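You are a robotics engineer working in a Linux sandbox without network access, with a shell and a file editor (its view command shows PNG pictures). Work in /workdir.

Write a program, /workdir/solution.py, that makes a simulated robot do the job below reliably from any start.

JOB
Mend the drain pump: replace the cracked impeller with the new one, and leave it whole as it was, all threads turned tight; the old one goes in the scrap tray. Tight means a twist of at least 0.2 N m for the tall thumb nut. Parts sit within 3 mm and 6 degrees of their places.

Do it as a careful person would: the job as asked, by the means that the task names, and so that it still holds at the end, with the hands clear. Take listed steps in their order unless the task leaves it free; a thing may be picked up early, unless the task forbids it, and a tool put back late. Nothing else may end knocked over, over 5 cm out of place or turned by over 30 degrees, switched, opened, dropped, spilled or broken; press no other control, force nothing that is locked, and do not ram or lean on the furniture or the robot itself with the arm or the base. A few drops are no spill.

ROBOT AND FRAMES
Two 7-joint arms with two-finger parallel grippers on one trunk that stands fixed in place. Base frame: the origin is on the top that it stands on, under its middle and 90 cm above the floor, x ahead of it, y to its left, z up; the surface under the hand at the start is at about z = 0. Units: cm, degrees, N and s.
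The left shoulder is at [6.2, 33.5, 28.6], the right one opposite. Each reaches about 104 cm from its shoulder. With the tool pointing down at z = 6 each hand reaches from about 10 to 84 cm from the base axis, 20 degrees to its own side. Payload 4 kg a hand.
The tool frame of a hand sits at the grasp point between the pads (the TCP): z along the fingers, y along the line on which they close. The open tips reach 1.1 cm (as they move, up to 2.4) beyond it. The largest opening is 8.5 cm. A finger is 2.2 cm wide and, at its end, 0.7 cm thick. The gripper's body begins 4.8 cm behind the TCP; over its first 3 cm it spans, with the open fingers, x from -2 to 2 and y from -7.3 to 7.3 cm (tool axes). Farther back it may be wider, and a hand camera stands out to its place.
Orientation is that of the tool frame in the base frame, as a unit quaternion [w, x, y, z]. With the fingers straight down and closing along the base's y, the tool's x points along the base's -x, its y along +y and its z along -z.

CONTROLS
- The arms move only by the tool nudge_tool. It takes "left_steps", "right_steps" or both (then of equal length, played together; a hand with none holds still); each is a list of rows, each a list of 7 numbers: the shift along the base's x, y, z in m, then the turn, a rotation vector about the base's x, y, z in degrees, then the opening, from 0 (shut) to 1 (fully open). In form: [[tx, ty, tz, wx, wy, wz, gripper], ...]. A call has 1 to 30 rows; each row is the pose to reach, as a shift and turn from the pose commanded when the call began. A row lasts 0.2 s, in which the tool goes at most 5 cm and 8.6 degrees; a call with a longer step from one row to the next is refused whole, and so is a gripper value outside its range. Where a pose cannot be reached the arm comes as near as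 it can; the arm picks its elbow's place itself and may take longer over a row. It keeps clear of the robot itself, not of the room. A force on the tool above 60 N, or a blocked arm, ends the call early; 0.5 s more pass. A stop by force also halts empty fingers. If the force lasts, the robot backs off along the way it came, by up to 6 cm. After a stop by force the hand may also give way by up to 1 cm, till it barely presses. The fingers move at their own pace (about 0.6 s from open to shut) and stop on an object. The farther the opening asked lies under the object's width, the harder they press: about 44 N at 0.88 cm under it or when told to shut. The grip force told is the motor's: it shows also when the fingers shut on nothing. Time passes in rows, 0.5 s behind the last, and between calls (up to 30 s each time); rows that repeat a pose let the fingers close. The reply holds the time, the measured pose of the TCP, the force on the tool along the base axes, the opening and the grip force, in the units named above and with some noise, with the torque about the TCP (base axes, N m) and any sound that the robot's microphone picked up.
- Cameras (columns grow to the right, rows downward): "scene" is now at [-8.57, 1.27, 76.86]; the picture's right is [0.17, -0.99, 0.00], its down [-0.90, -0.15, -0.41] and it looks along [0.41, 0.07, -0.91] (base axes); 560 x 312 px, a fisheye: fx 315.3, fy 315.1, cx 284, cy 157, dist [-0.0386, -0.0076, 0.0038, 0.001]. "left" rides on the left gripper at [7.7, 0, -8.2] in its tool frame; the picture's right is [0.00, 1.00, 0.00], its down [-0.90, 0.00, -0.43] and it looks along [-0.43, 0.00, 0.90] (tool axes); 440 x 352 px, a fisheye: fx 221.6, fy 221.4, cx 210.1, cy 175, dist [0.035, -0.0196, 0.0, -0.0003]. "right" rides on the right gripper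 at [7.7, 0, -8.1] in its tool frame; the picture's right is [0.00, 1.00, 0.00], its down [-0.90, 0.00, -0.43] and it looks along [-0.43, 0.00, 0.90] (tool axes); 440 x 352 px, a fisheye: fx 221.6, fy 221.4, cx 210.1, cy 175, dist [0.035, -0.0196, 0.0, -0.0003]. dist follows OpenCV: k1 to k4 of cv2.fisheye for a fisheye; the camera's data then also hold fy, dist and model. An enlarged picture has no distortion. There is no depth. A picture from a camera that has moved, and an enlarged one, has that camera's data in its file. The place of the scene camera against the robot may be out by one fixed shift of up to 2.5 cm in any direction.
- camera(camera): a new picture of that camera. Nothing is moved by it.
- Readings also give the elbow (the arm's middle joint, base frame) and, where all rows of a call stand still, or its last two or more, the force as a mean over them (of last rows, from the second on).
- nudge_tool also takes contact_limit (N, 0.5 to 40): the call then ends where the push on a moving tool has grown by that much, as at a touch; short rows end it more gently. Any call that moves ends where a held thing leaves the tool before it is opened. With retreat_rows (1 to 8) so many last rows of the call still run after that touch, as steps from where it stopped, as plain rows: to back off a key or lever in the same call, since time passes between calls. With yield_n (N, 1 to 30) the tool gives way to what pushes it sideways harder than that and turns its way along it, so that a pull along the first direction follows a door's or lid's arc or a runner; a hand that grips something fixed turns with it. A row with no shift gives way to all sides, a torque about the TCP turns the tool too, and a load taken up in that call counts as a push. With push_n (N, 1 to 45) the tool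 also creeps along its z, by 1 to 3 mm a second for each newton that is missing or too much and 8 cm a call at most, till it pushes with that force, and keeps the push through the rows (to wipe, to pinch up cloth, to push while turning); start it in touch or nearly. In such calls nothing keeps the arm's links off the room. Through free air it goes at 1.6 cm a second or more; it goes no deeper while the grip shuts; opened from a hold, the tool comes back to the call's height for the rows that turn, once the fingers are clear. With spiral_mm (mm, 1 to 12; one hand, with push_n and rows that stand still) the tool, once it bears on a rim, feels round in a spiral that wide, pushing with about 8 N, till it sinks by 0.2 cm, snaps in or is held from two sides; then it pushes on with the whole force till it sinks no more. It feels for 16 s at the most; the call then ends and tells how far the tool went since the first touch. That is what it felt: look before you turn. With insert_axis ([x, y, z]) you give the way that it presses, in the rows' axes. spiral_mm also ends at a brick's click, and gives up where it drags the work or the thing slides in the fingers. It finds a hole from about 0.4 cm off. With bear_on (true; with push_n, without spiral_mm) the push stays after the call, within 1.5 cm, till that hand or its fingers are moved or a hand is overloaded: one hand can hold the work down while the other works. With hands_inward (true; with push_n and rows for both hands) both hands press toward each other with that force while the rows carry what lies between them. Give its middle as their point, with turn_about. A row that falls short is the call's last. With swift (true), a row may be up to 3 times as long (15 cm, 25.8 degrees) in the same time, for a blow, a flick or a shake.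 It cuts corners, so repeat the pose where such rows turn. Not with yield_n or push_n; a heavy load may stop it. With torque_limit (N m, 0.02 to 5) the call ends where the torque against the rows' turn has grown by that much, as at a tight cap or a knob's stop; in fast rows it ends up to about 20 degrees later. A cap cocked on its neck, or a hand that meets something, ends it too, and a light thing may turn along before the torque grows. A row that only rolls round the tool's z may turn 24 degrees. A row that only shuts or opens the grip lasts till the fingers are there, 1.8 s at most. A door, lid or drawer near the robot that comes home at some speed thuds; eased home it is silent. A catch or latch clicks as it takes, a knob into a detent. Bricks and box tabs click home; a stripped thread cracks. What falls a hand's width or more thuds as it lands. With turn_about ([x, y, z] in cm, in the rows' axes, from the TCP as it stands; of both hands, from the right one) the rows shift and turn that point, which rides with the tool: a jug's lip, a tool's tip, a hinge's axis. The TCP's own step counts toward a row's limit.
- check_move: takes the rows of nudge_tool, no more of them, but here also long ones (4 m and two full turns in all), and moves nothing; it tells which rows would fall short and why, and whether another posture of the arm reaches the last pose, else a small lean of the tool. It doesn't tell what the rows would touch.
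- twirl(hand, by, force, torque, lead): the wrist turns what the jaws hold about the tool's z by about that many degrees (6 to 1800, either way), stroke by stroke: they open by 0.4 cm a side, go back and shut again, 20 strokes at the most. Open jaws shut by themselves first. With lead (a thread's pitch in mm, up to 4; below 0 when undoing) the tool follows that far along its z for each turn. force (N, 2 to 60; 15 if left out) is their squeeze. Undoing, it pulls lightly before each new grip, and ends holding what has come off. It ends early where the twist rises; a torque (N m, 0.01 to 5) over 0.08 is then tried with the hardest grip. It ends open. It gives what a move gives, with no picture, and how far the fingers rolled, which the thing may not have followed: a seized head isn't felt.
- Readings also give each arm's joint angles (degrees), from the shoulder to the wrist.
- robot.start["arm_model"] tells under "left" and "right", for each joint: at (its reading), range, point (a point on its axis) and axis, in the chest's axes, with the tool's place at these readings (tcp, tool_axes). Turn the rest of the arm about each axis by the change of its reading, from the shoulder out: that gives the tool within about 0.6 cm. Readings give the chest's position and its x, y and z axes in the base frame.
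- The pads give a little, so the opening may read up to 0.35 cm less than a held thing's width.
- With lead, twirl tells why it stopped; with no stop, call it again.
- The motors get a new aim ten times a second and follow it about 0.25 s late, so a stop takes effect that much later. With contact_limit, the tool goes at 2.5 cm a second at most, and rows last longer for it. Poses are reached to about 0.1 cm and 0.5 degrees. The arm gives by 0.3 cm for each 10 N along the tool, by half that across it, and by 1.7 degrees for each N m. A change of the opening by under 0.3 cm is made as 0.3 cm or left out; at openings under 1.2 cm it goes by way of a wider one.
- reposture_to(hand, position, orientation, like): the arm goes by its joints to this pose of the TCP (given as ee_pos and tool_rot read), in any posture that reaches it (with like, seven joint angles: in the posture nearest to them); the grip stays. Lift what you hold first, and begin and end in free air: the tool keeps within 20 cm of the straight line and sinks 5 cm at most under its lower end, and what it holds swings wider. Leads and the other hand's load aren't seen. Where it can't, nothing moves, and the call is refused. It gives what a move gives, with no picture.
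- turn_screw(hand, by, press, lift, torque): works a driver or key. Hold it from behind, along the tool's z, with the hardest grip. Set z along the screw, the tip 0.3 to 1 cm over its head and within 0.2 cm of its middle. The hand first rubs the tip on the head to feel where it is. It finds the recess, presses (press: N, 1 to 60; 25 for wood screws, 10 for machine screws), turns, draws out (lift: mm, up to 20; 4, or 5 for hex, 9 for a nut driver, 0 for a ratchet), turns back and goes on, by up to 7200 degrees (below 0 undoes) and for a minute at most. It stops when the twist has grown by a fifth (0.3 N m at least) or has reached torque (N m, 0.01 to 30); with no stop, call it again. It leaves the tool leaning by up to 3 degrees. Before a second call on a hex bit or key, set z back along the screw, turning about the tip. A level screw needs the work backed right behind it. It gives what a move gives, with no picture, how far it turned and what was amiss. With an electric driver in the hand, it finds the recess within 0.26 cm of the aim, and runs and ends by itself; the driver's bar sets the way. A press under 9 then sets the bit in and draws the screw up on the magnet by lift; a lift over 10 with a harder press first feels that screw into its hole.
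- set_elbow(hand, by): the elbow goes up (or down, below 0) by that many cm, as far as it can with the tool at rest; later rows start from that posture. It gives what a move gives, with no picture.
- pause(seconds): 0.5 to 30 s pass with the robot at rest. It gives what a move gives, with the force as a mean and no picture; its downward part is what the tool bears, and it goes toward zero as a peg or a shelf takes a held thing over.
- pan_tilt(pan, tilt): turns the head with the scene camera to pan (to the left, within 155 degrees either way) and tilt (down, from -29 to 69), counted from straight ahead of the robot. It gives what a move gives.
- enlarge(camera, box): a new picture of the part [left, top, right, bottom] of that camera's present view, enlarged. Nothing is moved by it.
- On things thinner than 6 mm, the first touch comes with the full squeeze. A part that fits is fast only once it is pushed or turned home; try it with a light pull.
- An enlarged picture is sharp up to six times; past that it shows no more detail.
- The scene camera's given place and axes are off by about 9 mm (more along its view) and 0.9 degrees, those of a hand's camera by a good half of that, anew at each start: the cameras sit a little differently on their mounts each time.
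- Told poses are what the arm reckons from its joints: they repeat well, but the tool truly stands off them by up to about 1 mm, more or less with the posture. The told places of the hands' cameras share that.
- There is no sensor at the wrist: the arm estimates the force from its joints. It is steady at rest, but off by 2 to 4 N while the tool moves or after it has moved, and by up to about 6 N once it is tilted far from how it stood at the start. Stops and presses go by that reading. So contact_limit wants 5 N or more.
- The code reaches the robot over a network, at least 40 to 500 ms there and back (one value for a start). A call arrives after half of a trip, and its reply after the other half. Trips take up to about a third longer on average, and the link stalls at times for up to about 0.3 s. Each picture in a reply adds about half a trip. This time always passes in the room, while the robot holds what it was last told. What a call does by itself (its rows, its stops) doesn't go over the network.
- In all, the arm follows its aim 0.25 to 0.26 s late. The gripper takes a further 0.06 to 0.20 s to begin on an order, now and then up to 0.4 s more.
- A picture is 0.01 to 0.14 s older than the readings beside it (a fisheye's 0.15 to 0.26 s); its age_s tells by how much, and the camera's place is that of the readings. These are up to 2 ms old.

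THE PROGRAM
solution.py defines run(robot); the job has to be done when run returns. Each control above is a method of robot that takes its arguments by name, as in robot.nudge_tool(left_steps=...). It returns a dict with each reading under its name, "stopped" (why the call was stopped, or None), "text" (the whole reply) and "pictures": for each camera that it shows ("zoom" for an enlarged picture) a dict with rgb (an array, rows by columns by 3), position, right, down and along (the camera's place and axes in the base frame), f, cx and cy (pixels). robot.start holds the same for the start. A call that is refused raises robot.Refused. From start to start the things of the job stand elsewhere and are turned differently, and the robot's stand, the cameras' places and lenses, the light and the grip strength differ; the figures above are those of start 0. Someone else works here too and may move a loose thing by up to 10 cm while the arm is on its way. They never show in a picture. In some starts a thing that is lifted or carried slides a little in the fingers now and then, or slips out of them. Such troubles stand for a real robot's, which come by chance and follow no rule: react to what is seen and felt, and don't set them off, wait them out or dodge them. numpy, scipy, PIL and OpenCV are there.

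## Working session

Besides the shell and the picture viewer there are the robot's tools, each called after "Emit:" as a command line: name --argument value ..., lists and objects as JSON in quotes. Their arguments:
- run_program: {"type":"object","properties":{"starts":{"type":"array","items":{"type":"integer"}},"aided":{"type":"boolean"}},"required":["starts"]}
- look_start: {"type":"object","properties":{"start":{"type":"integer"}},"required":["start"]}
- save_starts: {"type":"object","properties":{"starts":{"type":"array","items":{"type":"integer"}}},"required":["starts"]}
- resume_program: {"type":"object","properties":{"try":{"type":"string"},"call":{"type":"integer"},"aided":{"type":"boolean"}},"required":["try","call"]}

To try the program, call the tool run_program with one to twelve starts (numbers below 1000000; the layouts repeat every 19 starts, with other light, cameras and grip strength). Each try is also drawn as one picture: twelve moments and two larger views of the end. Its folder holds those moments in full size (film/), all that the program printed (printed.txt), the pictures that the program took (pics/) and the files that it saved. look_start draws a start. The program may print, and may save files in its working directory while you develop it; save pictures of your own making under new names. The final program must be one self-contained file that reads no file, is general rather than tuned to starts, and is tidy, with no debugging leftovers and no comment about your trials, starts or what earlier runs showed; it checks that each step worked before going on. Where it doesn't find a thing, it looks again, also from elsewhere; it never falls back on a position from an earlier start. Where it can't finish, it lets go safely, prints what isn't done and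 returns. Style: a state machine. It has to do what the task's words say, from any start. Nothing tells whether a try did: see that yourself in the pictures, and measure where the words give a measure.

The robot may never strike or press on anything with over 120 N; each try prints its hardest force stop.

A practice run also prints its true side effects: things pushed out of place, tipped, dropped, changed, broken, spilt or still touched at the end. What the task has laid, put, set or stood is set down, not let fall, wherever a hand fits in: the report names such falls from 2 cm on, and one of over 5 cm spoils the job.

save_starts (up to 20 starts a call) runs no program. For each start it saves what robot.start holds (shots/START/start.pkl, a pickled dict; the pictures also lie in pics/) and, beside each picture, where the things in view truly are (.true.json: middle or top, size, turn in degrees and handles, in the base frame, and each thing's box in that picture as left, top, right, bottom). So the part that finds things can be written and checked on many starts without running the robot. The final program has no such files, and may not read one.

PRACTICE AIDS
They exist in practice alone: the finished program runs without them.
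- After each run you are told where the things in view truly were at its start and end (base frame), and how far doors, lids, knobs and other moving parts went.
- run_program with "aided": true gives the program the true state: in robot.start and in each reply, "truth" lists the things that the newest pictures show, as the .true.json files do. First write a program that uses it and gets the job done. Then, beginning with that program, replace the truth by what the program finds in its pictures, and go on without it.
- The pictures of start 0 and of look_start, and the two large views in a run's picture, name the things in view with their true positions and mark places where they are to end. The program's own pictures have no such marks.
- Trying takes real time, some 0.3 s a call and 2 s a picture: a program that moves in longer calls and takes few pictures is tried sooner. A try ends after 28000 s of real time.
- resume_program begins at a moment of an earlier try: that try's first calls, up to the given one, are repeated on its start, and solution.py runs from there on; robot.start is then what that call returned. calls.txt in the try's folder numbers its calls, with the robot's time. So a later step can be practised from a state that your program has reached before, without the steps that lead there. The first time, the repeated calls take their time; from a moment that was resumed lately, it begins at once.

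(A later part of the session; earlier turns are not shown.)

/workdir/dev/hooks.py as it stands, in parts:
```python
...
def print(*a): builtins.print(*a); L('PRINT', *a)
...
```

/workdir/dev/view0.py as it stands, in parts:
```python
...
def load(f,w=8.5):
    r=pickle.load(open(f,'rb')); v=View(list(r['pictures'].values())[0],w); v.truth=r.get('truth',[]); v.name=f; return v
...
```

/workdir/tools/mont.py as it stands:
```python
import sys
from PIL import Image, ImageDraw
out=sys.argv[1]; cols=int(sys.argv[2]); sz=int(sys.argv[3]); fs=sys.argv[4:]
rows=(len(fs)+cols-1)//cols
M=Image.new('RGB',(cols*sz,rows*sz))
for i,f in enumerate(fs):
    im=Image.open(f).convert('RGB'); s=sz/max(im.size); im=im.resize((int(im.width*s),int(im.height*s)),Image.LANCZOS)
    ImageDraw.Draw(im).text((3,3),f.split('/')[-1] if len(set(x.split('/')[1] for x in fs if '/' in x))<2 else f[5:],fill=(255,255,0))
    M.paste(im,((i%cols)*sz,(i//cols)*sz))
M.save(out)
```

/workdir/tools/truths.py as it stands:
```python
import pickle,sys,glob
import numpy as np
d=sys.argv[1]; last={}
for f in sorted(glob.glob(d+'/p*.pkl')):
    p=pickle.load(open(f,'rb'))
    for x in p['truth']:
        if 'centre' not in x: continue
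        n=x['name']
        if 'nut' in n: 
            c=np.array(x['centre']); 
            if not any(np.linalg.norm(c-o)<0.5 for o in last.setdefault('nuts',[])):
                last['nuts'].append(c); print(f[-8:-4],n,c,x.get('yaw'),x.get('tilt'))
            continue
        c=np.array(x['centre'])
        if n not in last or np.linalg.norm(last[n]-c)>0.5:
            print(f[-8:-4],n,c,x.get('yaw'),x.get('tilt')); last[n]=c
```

```bash
cd /workdir && cut -c1-230 runs/008_start17/log.txt | awk '/== lift \[cracked/{f=1} f' | head -60; cut -c1-230 runs/008_start10/log.txt | awk '/== approach \[housing/{f=1} f' | head -40
```

```text
== lift [cracked impeller put in the scrap tray] goal put in the scrap tray tries 1 t 424 call 181
   .182 t426 8r [0.  0.  3.1] [ 0.  0. -0.] g3.5 {'contact_limit': 20} -> p[26.96, 11.45, 12.95] F[0.1, 1.3, 0.5] Tz0.04 w4.73 J7 24 J3 -49
== carry [cracked impeller put in the scrap tray] goal put in the scrap tray tries 1 t 426 call 182
   .183 t427 2r [0.   0.   0.69] [ 0.  0. -0.] g3.5  -> p[27.0, 11.46, 13.69] F[0.7, 0.6, 0.5] Tz-0.09 w4.73 J7 24 J3 -49
   .184 t430 11r [-5.18 19.19 -0.05] [-0.   0.  40.6] g3.5  -> p[22.51, 27.75, 13.51] F[0.8, 1.2, 0.7] Tz-0.1 w4.68 J7 56 J3 -52 right hand out of reach, approached as far as the arm can: row 9 (row 9: the arm would meet the other
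   .185 t430 3r [-0.69  2.9   0.13] [ 0.1 -0.1  6.3] g3.5  -> p[22.51, 27.74, 13.56] F[0.3, 1.3, 0.8] Tz-0.07 w4.68 J7 56 J3 -52 right hand out of reach, approached as far as the arm can: row 1 (row 1: the arm would meet the other
== carry [cracked impeller put in the scrap tray] goal set aside tries 2 t 430 call 185
   .186 t435 20r [ -1.3  -37.89   0.08] [  0.   -0.2 -13.4] g3.5  -> p[21.31, -10.19, 13.62] F[-0.8, 2.4, 1.1] Tz-0.02 w4.68 J7 44 J3 -67
  #40 see_load cracked impeller True 0.45/257 1.00/280 1.00/281 at [ 21.41 -10.27  11.59] yaw 20.8 tilt 0.3 | err [ 0.01 -0.07 -0.01] true yaw 20 tilt 0 inhand [-0.08 -0.05  2.93] turn [-0.06  0.1  -0.34] planned [ 0.   -0.    2.5
== carry [cracked impeller put in the scrap tray] goal set aside tries 3 t 435 call 188
   .189 t437 2r [0.   0.   0.42] [ 0. -0. -0.] g3.5  -> p[21.3, -10.17, 14.08] F[0.2, 0.5, -0.2] Tz-0.02 w4.68 J7 44 J3 -68
   .190 t440 10r [ 12.01 -12.83  -0.05] [  0.1   0.3 -20.7] g3.5  -> p[33.3, -23.04, 14.04] F[0.4, -0.3, -0.1] Tz0.02 w4.68 J7 60 J3 -66
  #42 see_load cracked impeller True 0.38/278 0.94/311 0.96/311 at [ 33.36 -23.23  11.48] yaw -0.4 tilt 0.5 | err [-0.04 -0.03 -0.02] true yaw -1 tilt 0 inhand [-0.1  -0.05  3.45] turn [-0.09 -0.07 -0.06] planned [ 0.   -0.    2.5
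== carry [cracked impeller put in the scrap tray] goal set aside tries 4 t 440 call 192
   .193 t442 2r [0.   0.   0.54] [ 0. -0. -0.] g3.5  -> p[33.31, -23.01, 14.58] F[-0.4, 0.8, 0.7] Tz-0.02 w4.68 J7 61 J3 -68
   .194 t444 10r [-12.05  12.91  -0.03] [-0.   0.  20.4] g3.5  -> p[21.15, -10.07, 14.49] F[0.5, 0.3, 1.2] Tz-0.02 w4.68 J7 46 J3 -69
  #44 see_load cracked impeller True 1.00/309 at [ 21.28 -10.23  11.92] yaw 20.3 tilt 0.2 | err [-0.02 -0.03 -0.08] true yaw 20 tilt 0 inhand [-0.09 -0.05  3.45] turn [-0.09 -0.07 -0.18] planned [ 0.   -0.    2.55] cpu 0.1
== carry [cracked impeller put in the scrap tray] goal set aside tries 5 t 444 call 196
   .197 t448 10r [ 11.47 -12.27   0.08] [  0.2   0.2 -20.3] g3.5  -> p[32.69, -22.35, 14.59] F[0.6, -1.0, 1.0] Tz-0.06 w4.68 J7 60 J3 -68
  #46 see_load cracked impeller True 0.96/310 at [ 32.71 -22.49  12.02] yaw 0.1 tilt 0.0 | err [ 0.01  0.01 -0.08] true yaw 0 tilt 0 inhand [-0.1  -0.05  3.45] turn [-0.09 -0.07 -0.09] planned [ 0.   -0.    2.55] cpu 0.1
== carry [cracked impeller put in the scrap tray] goal set aside tries 6 t 448 call 199
   .200 t451 10r [-11.45  12.28  -0.02] [ 0.  -0.  19.9] g3.5  -> p[21.21, -10.07, 14.59] F[-0.5, 0.5, -0.1] Tz-0.05 w4.68 J7 46 J3 -69
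  #48 see_load cracked impeller True 1.00/309 at [ 21.3  -10.19  12.03] yaw 19.7 tilt 0.1 | err [-0.    0.01  0.03] true yaw 19 tilt 1 inhand [-0.09 -0.05  3.45] turn [-0.09 -0.07 -0.17] planned [ 0.   -0.    2.55] cpu 0.1
== carry [cracked impeller put in the scrap tray] goal set aside tries 7 t 451 call 202
   .203 t454 3r [-2.4   1.19 -0.03] [ 0.1 -0.1  0.3] g3.5  -> p[18.79, -8.96, 14.55] F[-0.4, 0.0, 0.6] Tz-0.03 w4.68 J7 41 J3 -68
  #50 see_load cracked impeller True 1.00/309 at [18.89 -9.06 12.  ] yaw 20.1 tilt 0.1 | err [-0.01 -0.06  0.  ] true yaw 20 tilt 1 inhand [-0.09 -0.05  3.45] turn [-0.09 -0.07 -0.16] planned [ 0.   -0.    2.55] cpu 0.1
== carry [cracked impeller put in the scrap tray] goal set aside tries 8 t 454 call 205
   .206 t457 11r [ 14.15 -14.04  -0.  ] [ -0.1   0.  -20.1] g3.5  -> p[33.02, -23.01, 14.54] F[-0.3, 0.0, 1.7] Tz-0.06 w4.68 J7 61 J3 -67
  #52 see_load cracked impeller True 0.95/310 at [ 33.12 -23.1   12.01] yaw -0.1 tilt 0.3 | err [0.02 0.   0.01] true yaw 0 tilt 0 inhand [-0.1  -0.05  3.45] turn [-0.09 -0.07 -0.08] planned [ 0.   -0.    2.55] cpu 0.1
== carry [cracked impeller put in the scrap tray] goal set aside tries 9 t 457 call 208
   .209 t463 21r [ 1.8  40.69 -0.01] [-0.1  0.2 32.4] g3.5  -> p[34.72, 17.74, 14.49] F[-0.1, 0.9, 1.3] Tz0.02 w4.68 J7 64 J3 -56
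   .210 t465 6r [ 0.43  9.69 -0.  ] [-0.   0.1  7.7] g3.5  -> p[35.09, 24.0, 14.59] F[-1.0, 1.0, 0.8] Tz-0.08 w3.53 J7 73 J3 -54 stopped in row 4 (right hand): the held thing left the tool; the commanded pose is now the measured o
  !! Slipped()
== recover [cracked impeller put in the scrap tray] goal set aside tries 9 t 465 call 210
   .211 t466 2r [0.   0.   1.94] [ 0. -0.  0.] g3.5  -> p[35.08, 24.04, 16.49] F[-0.1, 0.2, 1.2] Tz0.01 w3.53 J7 74 J3 -54
   .212 t466 2r [ 0.01 -0.04  0.04] [-0.  -0.1  0. ] g3.5  -> p[35.11, 23.93, 16.59] F[0.2, 0.3, 1.4] Tz0.04 w3.53 J7 74 J3 -54
== search [cracked impeller put in the scrap tray] goal set aside tries 9 t 466 call 212
   .213 t468 5r [-4.11 -5.93 13.41] [ 0.1 -0.4 12.7] g8.5  -> p[30.97, 17.98, 30.02] F[-1.4, -0.3, 0.6] Tz0.01 w8.47 J7 83 J3 -62
  #54 recognise cracked impeller True 0.69/350 0.69/344 0.68/348 0.68/350 0.69/354 at [35.12 21.46  1.8 ] yaw 4.2 tilt 0.0 | err [ 0.12 -0.04 -0.  ] true yaw 50 tilt 0 cpu 0.7
== approach [cracked impeller put in the scrap tray] goal set aside tries 10 t 468 call 215
   .216 t471 6r [  4.13   3.46 -16.47] [-0.2  0.2 14.4] g6.2  -> p[35.17, 21.44, 13.48] F[-1.1, -0.2, 0.2] Tz0.06 w6.19 J7 96 J3 -59
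  #55 see cracked impeller True 0.64/353 at [35.05 21.38  1.8 ] yaw 4.9 tilt 0.0 | err [ 0.05 -0.12 -0.  ] true yaw 50 tilt 0 cpu 0.1
== grip [cracked impeller put in the scrap tray] goal put in the scrap tray tries 11 t 471 call 217
   .218 t476 21r [ -0.12  -0.06 -10.01] [0.3 0.1 0.8] g6.2 {'contact_limit': 6} -> p[35.02, 21.43, 3.46] F[-0.1, 0.1, 0.7] Tz0.08 w6.19 J7 93 J3 -56
   .219 t477 1r [0. 0. 0.] [ 0.  0. -0.] g6.2 {'contact_limit': 6} -> p[35.0, 21.43, 3.5] F[-0.3, -0.2, 1.1] Tz0.09 w6.19 J7 93 J3 -56
  #56 see cracked impeller False 0.54/348 at [35.05 21.38  1.8 ] yaw 4.9 tilt 0.0 | err [ 0.05 -0.12 -0.  ] true yaw 50 tilt 0 cpu 0.1
== approach [cracked impeller put in the scrap tray] goal put in the scrap tray tries 11 t 477 call 220
   .221 t479 4r [ 0.  0. 10.] [ 0. -0. -0.] g6.2  -> p[35.04, 21.38, 13.62] F[1.1, 0.1, 1.0] Tz-0.11 w6.19 J7 97 J3 -58
   .222 t480 2r [ 0.01  0.   -0.14] [-0.1 -0.  -0.1] g6.2  -> p[35.02, 21.39, 13.34] F[0.3, 1.0, 1.3] Tz0.09 w6.19 J7 97 J3 -58
  #57 see cracked impeller True 0.60/356 at [35.01 21.47  1.8 ] yaw 3.8 tilt 0.0 | err [ 0.01 -0.03 -0.  ] true yaw 50 tilt 0 cpu 0.1
== grip [cracked impeller put in the scrap tray] goal put in the scrap tray tries 12 t 480 call 223
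   .224 t481 2r [-0.01  0.08  0.  ] [-0.  -0.  -1.2] g6.2  -> p[34.97, 21.48, 13.36] F[-1.0, 0.4, 2.5] Tz-0.05 w6.19 J7 96 J3 -58
   .225 t486 21r [ 0.04 -0.01 -9.91] [ 0.   0.  -0.1] g6.2 {'contact_limit': 6} -> p[35.02, 21.44, 3.48] F[-0.5, 2.8, 2.6] Tz0.16 w6.19 J7 92 J3 -55
  #58 see cracked impeller False 0.55/347 at [35.01 21.47  1.8 ] yaw 3.8 tilt 0.0 | err [ 0.01 -0.03 -0.  ] true yaw 50 tilt 0 cpu 0.1
== approach [cracked impeller put in the scrap tray] goal put in the scrap tray tries 12 t 486 call 226
   .227 t487 4r [ 0.  0. 10.] [ 0. -0.  0.] g6.2  -> p[35.03, 21.51, 13.48] F[0.0, 2.2, 1.4] Tz0.08 w6.19 J7 96 J3 -58
   .228 t488 2r [-0.02 -0.04  0.  ] [-0.1 -0.  -0.3] g6.2  -> p[35.03, 21.51, 13.45] F[-0.2, 1.8, 0.4] Tz0.0 w6.19 J7 95 J3 -58
  #59 see cracked impeller True 0.65/353 at [35.   21.44  1.8 ] yaw 4.4 tilt 0.0 | err [-0.   -0.06 -0.  ] true yaw 50 tilt 0 cpu 0.2
== grip [cracked impeller put in the scrap tray] goal put in the scrap tray tries 13 t 488 call 229
   .230 t493 21r [ -0.01  -0.02 -10.01] [-0.  0.  1.] g6.2 {'contact_limit': 6} -> p[34.99, 21.42, 3.47] F[-0.4, -0.2, -0.7] Tz0.13 w6.19 J7 93 J3 -55
== approach [housing set aside] goal set aside tries 0 t 440 call 154
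   .155 t443 5r [ 7.1  12.81 -0.01] [ 1.   1.4 -2.4] g4.6  -> p[32.28, 16.22, 17.28] F[1.5, -0.6, 0.9] Tz-0.04 w4.59 J7 65 J3 -45
  #42 see pump True 0.60/361 at [32.32 16.33  5.4 ] yaw -130.0 tilt 0.0 | err [ 0.12 -0.07 -0.  ] true yaw 0 tilt 0 cpu 0.3
== grip [housing set aside] goal set aside tries 1 t 443 call 156
   .157 t445 8r [-0.    0.11 -3.27] [ 0.4 -0.1  0.4] g4.6 {'contact_limit': 6} -> p[32.26, 16.35, 14.0] F[2.5, -0.5, 2.4] Tz0.02 w4.59 J7 64 J3 -44
  #43 see pump True 0.61/299 at [32.27 16.31  5.4 ] yaw -129.9 tilt 0.0 | err [ 0.07 -0.09 -0.  ] true yaw 0 tilt 0 cpu 0.2
   .159 t447 2r [-0.03 -0.02  0.01] [-0.1 -0.1  0.1] g4.6  -> p[32.25, 16.26, 14.05] F[2.4, -0.1, 0.7] Tz-0.02 w4.59 J7 64 J3 -44
   .160 t448 1r [0. 0. 0.] [0. 0. 0.] g1.8  -> p[32.26, 16.27, 14.06] F[2.7, 0.7, 0.9] Tz-0.05 w2.99 J7 64 J3 -44
== lift [housing set aside] goal set aside tries 1 t 448 call 160
   .161 t450 7r [0.  0.  2.5] [-0. -0.  0.] g1.8 {'contact_limit': 20} -> p[32.22, 16.27, 16.53] F[2.6, -0.6, -1.4] Tz-0.07 w2.99 J7 65 J3 -44
== carry [housing set aside] goal set aside tries 1 t 450 call 161
   .162 t451 3r [0.   0.   2.23] [-0. -0.  0.] g1.8  -> p[32.2, 16.28, 18.74] F[1.8, 0.5, 0.1] Tz-0.04 w2.99 J7 66 J3 -45
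   .163 t455 15r [  7.67 -26.51   0.02] [ -0.    0.  -30.1] g1.8  -> p[39.85, -10.17, 18.77] F[1.3, 0.8, 0.3] Tz0.08 w2.99 J7 64 J3 -44
  #45 see_load housing True 0.59/296 0.60/296 0.59/296 at [ 39.91 -10.23  15.12] yaw -159.3 tilt 0.7 | err [ 0.01 -0.03  0.02] true yaw -30 tilt 0 inhand [ 0.02 -0.07  6.95] turn [-0.17 -0.27 -0.75] planned [ 0.   -0.    6.89] cpu
== carry [housing set aside] goal set aside tries 2 t 455 call 165
   .166 t457 5r [ 0.03  7.24 -0.02] [ 0.2  0.7 19.3] g1.8  -> p[39.86, -2.96, 18.76] F[3.0, 1.9, 1.1] Tz0.03 w2.99 J7 73 J3 -48
  #47 see_load housing True 0.62/296 0.62/296 0.62/296 at [39.85 -3.02 15.1 ] yaw -140.0 tilt 0.5 | err [-0.05 -0.02  0.  ] true yaw -11 tilt 1 inhand [ 0.   -0.06  6.97] turn [-0.11 -0.2  -0.84] planned [ 0.   -0.    6.89] cpu 0.
== carry [housing set aside] goal set aside tries 3 t 457 call 168
  !! Stuck('no room for the housing')
PRINT Stopping: no room for the housing
== give_up [housing set aside] goal set aside tries 3 t 457 call 168
   .169 t464 21r [ 0.    0.   -6.26] [-0. -0. -0.] g1.8 {'contact_limit': 6} -> p[39.89, -2.99, 12.49] F[2.1, 0.6, 1.6] Tz0.08 w2.99 J7 70 J3 -44
   .170 t468 21r [ 0.    0.   -6.26] [0. 0. 0.] g1.8 {'contact_limit': 6} -> p[39.81, -2.94, 7.86] F[0.2, 0.0, 1.7] Tz-0.08 w2.99 J7 66 J3 -40 stopped in row 18 (right hand): the force on the tool changed by as much as was asked; 
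   .171 t469 1r [0. 0. 0.] [0. 0. 0.] g1.8  -> p[39.9, -2.96, 7.86] F[0.4, 0.2, 1.0] Tz-0.06 w2.99 J7 67 J3 -40
   .172 t470 21r [ 0.03 -0.02 -4.13] [-0. -0. -0.] g1.8 {'contact_limit': 6} -> p[39.89, -2.96, 7.86] F[-0.3, -0.3, 2.2] Tz-0.06 w2.99 J7 67 J3 -40 stopped in row 3 (right hand): the force on the tool changed by as much as was ask
   .173 t471 1r [0. 0. 0.] [0. 0. 0.] g1.8  -> p[39.89, -2.96, 7.86] F[-0.2, -0.4, 2.1] Tz-0.08 w2.99 J7 67 J3 -40
   .174 t472 1r [0. 0. 0.] [0. 0. 0.] g4.6  -> p[39.89, -2.96, 7.85] F[0.0, 0.2, 1.4] Tz-0.05 w4.56 J7 67 J3 -40
   .175 t473 1r [0. 0. 0.] [0. 0. 0.] g5.6  -> p[39.89, -2.96, 7.85] F[0.0, 0.2, 1.3] Tz-0.05 w5.58 J7 67 J3 -40
   .176 t474 3r [0.   0.   6.35] [ 0. -0. -0.] g5.6  -> p[39.94, -3.01, 14.2] F[1.6, 1.5, 0.1] Tz0.0 w5.58 J7 71 J3 -45
   .177 t476 4r [-0.05  0.05 10.8 ] [-0.1  0.1  0. ] g5.6  -> p[39.87, -2.94, 24.98] F[1.6, 0.9, 0.3] Tz-0.03 w5.58 J7 77 J3 -50
PRINT Not done: the housing is not set aside.
PRINT Not done: the shaft cap is not set aside.
PRINT Not done: the cracked impeller is not put in the scrap tray.
PRINT Not done: the new impeller is not fitted.
PRINT Not done: the shaft cap is not fitted.
PRINT Not done: the housing is not fitted.
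PRINT Not done: the thumb nut 3 is not fitted.
PRINT Not done: the thumb nut 2 is not fitted.
PRINT Not done: the thumb nut 1 is not fitted.
END 475.5 cpu 73.239122465
```

```bash
cd /workdir && grep -n 'would meet' runs/008_start17/log.txt | cut -c150-520 | head -3; cut -c1-200 runs/008_start10/log.txt | grep -v '^   \.' | sed -n 1,62p; python3 tools/truths.py runs/008_start10| grep -v -i 'iron\|bottle\|steam\|lint\|trigger'; ls runs/004_start0 | head -20; grep -n -i -A3 twirl runs/004_start0/log.txt runs/004_start0/printed.txt | cut -c1-400 | head -30
```

```text
f reach, approached as far as the arm can: row 9 (row 9: the arm would meet the other arm; short by 1.0 cm and 2.0 degrees)
f reach, approached as far as the arm can: row 1 (row 1: the arm would meet the other arm; short by 1.5 cm and 3.0 degrees)
 out of reach, approached as far as the arm can: row 8 (row 8: the arm would meet the other arm; short by 2.2 cm and 3.0 degrees)
== survey [thumb nut 1 set aside] goal None tries 0 t 0 call 0
  #3 recognise pump False 0.49/403 0.49/403 0.49/403 0.48/365 0.49/403 none cpu 7.0
  #4 recognise pump False 0.16/330 0.17/358 0.16/335 0.17/324 0.16/312 none cpu 6.2
  #5 recognise pump False 0.19/440 0.11/384 0.25/392 0.16/373 0.11/351 none cpu 5.9
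  #7 recognise pump False 0.51/358 0.51/358 0.51/358 0.42/352 0.51/358 none cpu 7.4
  #8 recognise pump False 0.21/273 0.26/212 0.26/215 0.22/320 0.24/320 none cpu 6.1
  #9 recognise pump False 0.32/81 0.29/76 0.21/219 0.32/80 0.30/78 none cpu 5.9
  #11 recognise pump False 0.50/356 0.51/356 0.41/395 0.51/356 0.39/397 none cpu 7.1
  #12 recognise pump False 0.37/167 0.36/129 0.39/119 0.40/116 0.36/156 none cpu 5.5
  #14 recognise pump True 0.56/419 0.56/419 0.56/419 0.57/394 0.58/394 at [32.09 15.7   5.4 ] yaw -115.0 tilt 0.0 | err [-0.11 -0.8  -0.  ] true yaw -1 tilt 0 cpu 5.9
  #16 recognise scrap tray False 0.39/175 0.38/175 0.38/172 0.38/175 0.40/172 none cpu 1.2
  #18 recognise scrap tray True 0.66/184 0.66/184 0.62/194 0.55/194 0.55/194 at [28.13 34.1   2.3 ] yaw 179.1 tilt 0.0 | err [ 0.83 -1.4  -0.  ] true yaw -1 tilt 0 cpu 1.1
  #20 recognise new impeller True 0.66/347 0.65/347 0.67/347 0.51/342 0.49/341 at [ 30.21 -14.41   1.8 ] yaw -120.4 tilt 0.0 | err [ 0.31  0.09 -0.  ] true yaw -1 tilt 0 cpu 0.5
== calibrate [thumb nut 1 set aside] goal None tries 0 t 72 call 26
  error [-0.05 -0.01 -0.86] [-0.09  0.23 -0.22] ['0.68/439', '0.81/448', '0.65/446', '0.61/440'] at [32.25 16.36  5.4 ] yaw -115.3 tilt 0.0 | err [ 0.05 -0.14  0.  ] true yaw -1 tilt 0
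== approach [thumb nut 1 set aside] goal None tries 0 t 88 call 34
  #25 see pump True 0.87/99 at [32.24 16.29  5.4 ] yaw -115.6 tilt 0.0 | err [ 0.04 -0.21 -0.  ] true yaw -1 tilt 0 cpu 0.3
== grip [thumb nut 1 set aside] goal set aside tries 1 t 91 call 36
  #26 see pump True 0.77/89 at [32.05 16.43  5.4 ] yaw -113.7 tilt 0.0 | err [-0.15 -0.07 -0.  ] true yaw -1 tilt 0 cpu 0.2
== unscrew [thumb nut 1 set aside] goal set aside tries 1 t 97 call 40
== lift [thumb nut 1 set aside] goal set aside tries 1 t 174 call 56
== carry [thumb nut 1 set aside] goal set aside tries 1 t 176 call 57
  #28 see_load thumb nut 1 True 0.97/154 at [28.8   4.53 17.15] yaw 121.3 tilt 0.0 | err [0.   0.03 0.15] true yaw 58 tilt 1 inhand [ 0.12 -0.11  5.77] turn [ 0.63 -0.23 -0.95] planned [-0.   -0.    5
== carry [thumb nut 1 set aside] goal set aside tries 2 t 181 call 61
  #30 see_load thumb nut 1 True 0.86/159 at [32.11  3.3  17.19] yaw 140.3 tilt 0.0 | err [0.01 0.   0.09] true yaw 76 tilt 1 inhand [ 0.12 -0.11  5.77] turn [ 0.63 -0.23 -1.72] planned [-0.   -0.    5
== set_down [thumb nut 1 set aside] goal set aside tries 2 t 183 call 64
  #31 see thumb nut 1 True 0.92/244 at [32.33  3.3   3.2 ] yaw 140.0 tilt 0.0 | err [ 0.13 -0.1   0.  ] true yaw 76 tilt 0 cpu 0.1
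== approach [thumb nut 2 set aside] goal set aside tries 0 t 199 call 74
  #32 see pump True 0.96/117 at [32.25 16.23  5.4 ] yaw -114.8 tilt 0.0 | err [ 0.05 -0.17 -0.  ] true yaw 0 tilt 0 cpu 0.1
== grip [thumb nut 2 set aside] goal set aside tries 1 t 207 call 77
  #33 see pump True 0.94/93 at [32.25 16.27  5.4 ] yaw -115.1 tilt 0.0 | err [ 0.05 -0.13 -0.  ] true yaw 0 tilt 0 cpu 0.1
== unscrew [thumb nut 2 set aside] goal set aside tries 1 t 214 call 82
== lift [thumb nut 2 set aside] goal set aside tries 1 t 297 call 98
== carry [thumb nut 2 set aside] goal set aside tries 1 t 299 call 99
  #35 see_load thumb nut 2 True 0.96/157 at [42.79  6.55 17.11] yaw -119.8 tilt 0.2 | err [ 0.09 -0.05  0.01] true yaw 58 tilt 1 inhand [ 0.03 -0.08  5.81] turn [ 0.48 -0.08  0.07] planned [0.   0.   
== set_down [thumb nut 2 set aside] goal set aside tries 1 t 303 call 103
  #36 see thumb nut 2 True 0.92/245 at [42.77  6.54  3.2 ] yaw -120.0 tilt 0.0 | err [ 0.07 -0.06  0.  ] true yaw 57 tilt 0 cpu 0.1
== approach [thumb nut 3 set aside] goal set aside tries 0 t 321 call 114
  #37 see pump True 0.84/141 at [32.31 16.22  5.4 ] yaw -130.0 tilt 0.0 | err [ 0.11 -0.18 -0.  ] true yaw 0 tilt 0 cpu 0.3
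== grip [thumb nut 3 set aside] goal set aside tries 1 t 329 call 117
  #38 see pump True 0.87/131 at [32.23 16.19  5.4 ] yaw -130.4 tilt 0.0 | err [ 0.03 -0.21 -0.  ] true yaw 0 tilt 0 cpu 0.2
== unscrew [thumb nut 3 set aside] goal set aside tries 1 t 335 call 122
== lift [thumb nut 3 set aside] goal set aside tries 1 t 417 call 138
== carry [thumb nut 3 set aside] goal set aside tries 1 t 419 call 139
  #40 see_load thumb nut 3 True 0.79/158 0.95/156 0.95/155 at [25.03  3.51 17.14] yaw 20.4 tilt 1.5 | err [-0.07  0.01  0.04] true yaw 83 tilt 2 inhand [ 0.07 -0.06  5.77] turn [-0.07  1.57 -0.31] pla
== set_down [thumb nut 3 set aside] goal set aside tries 1 t 423 call 143
  #41 see thumb nut 3 True 0.88/253 at [25.32  3.26  3.2 ] yaw 20.0 tilt 0.0 | err [ 0.12 -0.04  0.  ] true yaw 82 tilt 0 cpu 0.1
== approach [housing set aside] goal set aside tries 0 t 440 call 154
  #42 see pump True 0.60/361 at [32.32 16.33  5.4 ] yaw -130.0 tilt 0.0 | err [ 0.12 -0.07 -0.  ] true yaw 0 tilt 0 cpu 0.3
== grip [housing set aside] goal set aside tries 1 t 443 call 156
  #43 see pump True 0.61/299 at [32.27 16.31  5.4 ] yaw -129.9 tilt 0.0 | err [ 0.07 -0.09 -0.  ] true yaw 0 tilt 0 cpu 0.2
== lift [housing set aside] goal set aside tries 1 t 448 call 160
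== carry [housing set aside] goal set aside tries 1 t 450 call 161
  #45 see_load housing True 0.59/296 0.60/296 0.59/296 at [ 39.91 -10.23  15.12] yaw -159.3 tilt 0.7 | err [ 0.01 -0.03  0.02] true yaw -30 tilt 0 inhand [ 0.02 -0.07  6.95] turn [-0.17 -0.27 -0.75] p
== carry [housing set aside] goal set aside tries 2 t 455 call 165
  #47 see_load housing True 0.62/296 0.62/296 0.62/296 at [39.85 -3.02 15.1 ] yaw -140.0 tilt 0.5 | err [-0.05 -0.02  0.  ] true yaw -11 tilt 1 inhand [ 0.   -0.06  6.97] turn [-0.11 -0.2  -0.84] plan
== carry [housing set aside] goal set aside tries 3 t 457 call 168
  !! Stuck('no room for the housing')
PRINT Stopping: no room for the housing
== give_up [housing set aside] goal set aside tries 3 t 457 call 168
PRINT Not done: the housing is not set aside.
PRINT Not done: the shaft cap is not set aside.
p001 pump motor [32.2 16.5  5.4] -91.0 0
p001 new impeller [ 29.9 -14.5   1.8] -91.0 0
p001 pump housing [32.2 16.5 10.4] -91.0 0
p001 tall thumb nut [37.6 16.4  9.9] -91.0 0
p001 tall thumb nut [29.9 21.4  9.9] -91.0 0
p001 tall thumb nut [29.8 11.6  9.9] -91.0 0
p001 blue project board [33.2 16.4  0.5] -91.0 0
p001 clothes brush [31.  66.   1.8] -176.0 0
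p001 leaflet [59.  -7.8 13.7] -90.0 0
p001 scrap tray [27.3 35.5  2.3] -91.0 0
p003 shaft cap [32.2 16.5  9.9] -91.0 0
p006 cracked impeller [32.2 16.5  8.2] -91.0 0
p027 tall thumb nut [28.8  4.5 17. ] -32.0 1
p029 tall thumb nut [32.1  3.3 17. ] -14.0 1
p031 tall thumb nut [32.2  3.4  3.2] -14.0 0
p034 tall thumb nut [42.7  6.6 17.1] -32.0 1
p036 tall thumb nut [42.7  6.6  3.2] -33.0 0
p039 tall thumb nut [25.1  3.5 17.1] -7.0 2
p041 tall thumb nut [25.2  3.3  3.2] -8.0 0
p044 pump housing [ 39.9 -10.2  15.1] -120.0 0
p046 pump housing [39.9 -3.  15.1] -101.0 1
calls.txt
film
film.png
n0.pkl
n0.png
n1.pkl
n1.png
n2.pkl
n2.png
n3.pkl
n3.png
n4.pkl
n4.png
o0.pkl
o0.png
o1.pkl
o1.png
o2.pkl
o2.png
picsgrep: runs/004_start0/log.txt: No such file or directory
```

```bash
cd /workdir && sed -n 14,30p runs/004_start0/calls.txt; cut -c1-420 runs/004_start0/printed.txt | sed -n 1,40p; python3 tools/mont.py v/m1.png 3 400 runs/008_start17/o054* runs/008_start17/o056* runs/008_start17/o039*
```

```text
14 14.7 s nudge_tool
15 17.9 s nudge_tool
16 18.0 s enlarge
17 20.2 s nudge_tool
18 20.2 s enlarge
19 91.4 s twirl
20 91.5 s enlarge
21 162.3 s twirl
22 162.4 s enlarge
23 229.7 s twirl
24 229.8 s enlarge
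 t 5.6 p [28.47, 3.96, 18.44] rv [ 31.303 -31.174  85.76 ] F [-0.3, -0.9, -0.1] T [0.26, 0.05, 0.22] w 8.53 0.1 J [-13.9, 37.4, -72.8, 130.7, 61.2, 9.3, 166.8] stop None
 t 9.2 p [24.66, 7.09, 19.48] rv [ 11.772 -28.537  43.995] F [0.1, -0.9, -0.7] T [0.29, 0.13, 0.1] w 8.53 0.0 J [42.3, 16.9, -39.9, 124.4, 62.2, 30.7, 94.6] stop None
 t 12.8 p [28.5, 11.01, 20.99] rv [0.    0.    0.229] F [0.6, -1.1, -1.2] T [0.17, 0.07, 0.06] w 8.53 0.0 J [38.9, 35.8, -40.5, 84.0, 24.0, 69.1, 97.5] stop None
 t 17.9 p [33.86, 11.07, 13.17] rv [ 0.    -0.115  0.115] F [0.5, -1.2, -0.3] T [0.22, 0.18, 0.11] w 3.83 0.1 J [36.6, 44.0, -37.2, 84.7, 28.8, 60.9, 100.0] stop None
 t 20.2 p [33.86, 11.05, 13.17] rv [ 0.    -0.115  0.115] F [0.3, -1.2, -0.5] T [0.25, 0.17, 0.1] w 2.49 26.1 J [36.6, 44.0, -37.2, 84.8, 28.8, 60.9, 99.9] stop None
 t 91.4 p [33.85, 10.98, 13.54] rv [ 0.124 -0.995 79.448] F [0.4, -0.9, -1.7] T [0.11, 0.1, 0.05] w 3.71 0.1 J [27.1, 51.5, -58.7, 85.3, 46.4, 68.6, 166.5] stop None
    > fingers rolled: -800.0
    > strokes: 5
[{'name': 'tall thumb nut', 'centre': [33.9, 11.0, 10.1], 'size': [2.5, 2.5, 4.6], 'yaw': -11.0, 'tilt': 0, 'foot_top_z': [7.8, 12.4]}, {'name': 'tall thumb nut', 'centre': [26.2, 15.9, 9.9], 'size': [2.5, 2.5, 4.6], 'yaw': -90.0, 'tilt': 0, 'foot_top_z': [7.6, 12.2]}, {'name': 'tall thumb nut', 'centre': [26.2, 6.1, 9.9], 'size': [2.5, 2.5, 4.6], 'yaw': -90.0, 'tilt': 0, 'foot_top_z': [7.6, 12.2]}] [{'name': 'pump m
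 t 162.3 p [33.9, 11.02, 13.79] rv [ 0.746 -0.746 79.448] F [1.4, -0.3, -0.9] T [0.09, 0.16, -0.04] w 3.71 0.2 J [26.4, 52.0, -60.0, 84.9, 46.6, 69.4, 166.7] stop None
    > fingers rolled: -720.0
    > strokes: 5
[{'name': 'tall thumb nut', 'centre': [33.9, 11.0, 10.3], 'size': [2.5, 2.5, 4.6], 'yaw': -10.0, 'tilt': 0, 'foot_top_z': [8.0, 12.6]}, {'name': 'tall thumb nut', 'centre': [26.2, 15.9, 9.9], 'size': [2.5, 2.5, 4.6], 'yaw': -90.0, 'tilt': 0, 'foot_top_z': [7.6, 12.2]}, {'name': 'tall thumb nut', 'centre': [26.2, 6.1, 9.9], 'size': [2.5, 2.5, 4.6], 'yaw': -90.0, 'tilt': 0, 'foot_top_z': [7.6, 12.2]}] [{'name': 'pump m
 t 229.7 p [33.86, 11.04, 14.53] rv [ 1.243  0.124 79.197] F [0.5, -1.3, -2.6] T [0.16, 0.18, 0.11] w 2.49 43.7 J [26.0, 52.1, -60.9, 83.7, 45.7, 70.9, 167.3] stop it has come off its thread and is still held
    > fingers rolled: -720.0
    > strokes: 5
    > stopped: it has come off its thread and is still held
[{'name': 'tall thumb nut', 'centre': [33.9, 11.0, 11.0], 'size': [2.5, 2.5, 4.6], 'yaw': -9.0, 'tilt': 1, 'foot_top_z': [8.7, 13.3]}, {'name': 'tall thumb nut', 'centre': [26.2, 15.9, 9.9], 'size': [2.5, 2.5, 4.6], 'yaw': -90.0, 'tilt': 0, 'foot_top_z': [7.6, 12.2]}, {'name': 'tall thumb nut', 'centre': [26.2, 6.1, 9.9], 'size': [2.5, 2.5, 4.6], 'yaw': -90.0, 'tilt': 0, 'foot_top_z': [7.6, 12.2]}] [{'name': 'pump mo
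```

View /workdir/v/m1.png

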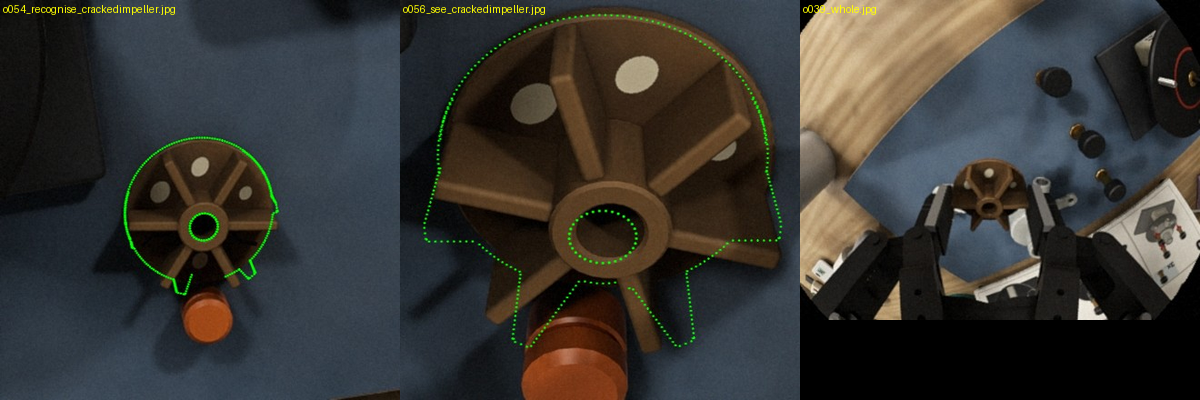

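```bash
cd /workdir && ls runs/008_start17/film; python3 - <<'E'
from PIL import Image
im=Image.open('runs/008_start17/film.png'); print(im.size)
import pickle,glob,numpy as np
for s in range(19):
    st=pickle.load(open(f'shots/{s}/start.pkl','rb'))
    print(s, st['left_ee_pos'], st['left_elbow'], st['left_joint angles'], st['right_ee_pos'])
m=st['arm_model']['left']; print([ (j['range']) for j in m['joints']] if 'joints' in m else m)
E
```

```text
00_0s.png
01_32s.png
02_57s.png
03_80s.png
04_105s.png
05_132s.png
06_177s.png
07_227s.png
08_290s.png
09_360s.png
10_448s.png
11_530s.png
(1280, 1000)
0 [43.75, 44.91, 27.36] [18.3, 29.69, 68.72] [18.2, 16.8, 47.2, 98.0, -13.0, 70.9, -147.9] [37.38, 4.02, 31.08]
1 [46.22, 59.41, 29.1] [24.4, 37.51, 66.1] [-11.9, 26.3, 34.4, 79.1, -14.7, 79.1, -133.7] [37.62, 0.64, 34.19]
2 [45.37, 60.2, 28.42] [22.39, 40.01, 66.7] [-21.1, 24.8, 21.3, 80.2, -9.0, 76.8, -137.3] [37.59, -1.88, 33.32]
3 [45.94, 44.18, 33.64] [19.4, 27.49, 68.12] [25.7, 19.4, 58.8, 86.0, -16.6, 83.8, -146.5] [37.58, -3.17, 35.22]
4 [41.89, 46.66, 37.02] [15.71, 29.2, 69.39] [26.0, 13.5, 61.0, 85.7, -11.8, 87.6, -145.1] [37.5, 2.11, 33.89]
5 [40.1, 36.69, 32.63] [13.9, 54.1, 64.11] [107.9, -33.2, 78.4, 99.4, 32.6, 88.4, 147.4] [37.62, 1.04, 28.12]
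6 [34.86, 47.4, 37.02] [6.61, 33.8, 70.7] [-19.4, 1.0, 7.6, 93.9, -0.2, 85.1, -152.9] [37.59, -1.43, 30.51]
7 [41.83, 41.99, 27.55] [15.91, 27.8, 69.19] [32.1, 14.6, 58.5, 102.3, -13.2, 70.5, -149.9] [37.58, -1.02, 28.49]
8 [41.16, 51.96, 32.23] [15.9, 34.3, 69.5] [-4.0, 13.3, 31.5, 90.0, -7.0, 78.7, -143.7] [37.44, 4.02, 31.52]
9 [45.83, 45.39, 32.57] [19.21, 29.29, 68.4] [18.7, 18.3, 50.5, 86.9, -14.2, 81.4, -147.5] [37.55, 2.77, 33.32]
10 [40.6, 47.79, 28.64] [14.89, 32.8, 69.71] [5.8, 11.7, 35.7, 99.3, -7.1, 71.4, -148.3] [37.65, 0.8, 30.66]
11 [45.04, 43.61, 33.42] [17.79, 28.39, 68.69] [24.7, 16.8, 54.3, 87.9, -13.7, 82.3, -149.7] [37.6, 1.1, 36.46]
12 [41.4, 35.2, 33.85] [15.4, 52.89, 64.5] [112.4, -32.3, 80.9, 95.8, 31.9, 89.9, 146.9] [37.62, 2.68, 27.4]
13 [44.71, 55.15, 29.81] [21.31, 35.3, 67.71] [-6.1, 21.0, 34.5, 85.2, -11.9, 77.4, -138.5] [37.57, 3.01, 36.76]
14 [45.96, 59.01, 29.7] [23.93, 37.4, 66.38] [-11.8, 25.4, 33.8, 79.1, -14.0, 79.7, -134.4] [37.31, 4.77, 35.32]
15 [37.57, 47.05, 35.58] [9.21, 34.1, 70.5] [-9.6, 4.3, 16.0, 93.2, -1.2, 82.7, -154.2] [37.6, -0.68, 30.83]
16 [43.52, 45.02, 37.25] [14.42, 33.5, 69.8] [0.9, 11.1, 23.9, 82.7, -4.5, 87.2, -157.0] [37.59, -1.98, 32.14]
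17 [44.99, 43.66, 35.65] [17.49, 28.5, 68.8] [25.1, 16.4, 55.5, 84.4, -13.4, 86.3, -149.8] [37.13, 5.79, 29.4]
18 [40.65, 47.72, 30.59] [15.6, 30.4, 69.51] [19.6, 12.9, 53.5, 96.9, -10.7, 75.5, -144.1] [37.58, 0.71, 34.29]
{'at': [19.64, 12.89, 53.51, 96.93, -10.65, 75.52, -144.11], 'range': [[-175.0, 175.0], [-126.0, 126.0], [-175.0, 175.0], [2.0, 145.0], [-175.0, 175.0], [-117.0, 117.0], [-175.0, 175.0]], 'point': [[6.0, 33.0, -12.83], [6.18, 33.51, 0.0], [10.81, 32.53, 20.51], [15.58, 30.43, 40.91], [32.28, 41.73, 35.6], [40.6, 47.72, 32.96], [40.62, 47.72, 16.21]], 'axis': [[0.0, 0.0, -1.0], [0.3362, 0.9418, 0.0], [0.21, -0.075, 0.9748], [-0.5382, 0.8235, 0.1793], [0.7849, 0.5673, -0.2492], [-0.5857, 0.8105, 0.0003], [0.0005, 0.0008, -1.0]], 'slides': [False, False, False, False, False, False, False], 'tcp': [40.63, 47.73, 2.01], 'tool_axes': [[-1.0, 0.0007, -0.0005], [0.0007, 1.0, 0.0008], [0.0005, 0.0008, -1.0]]}
```

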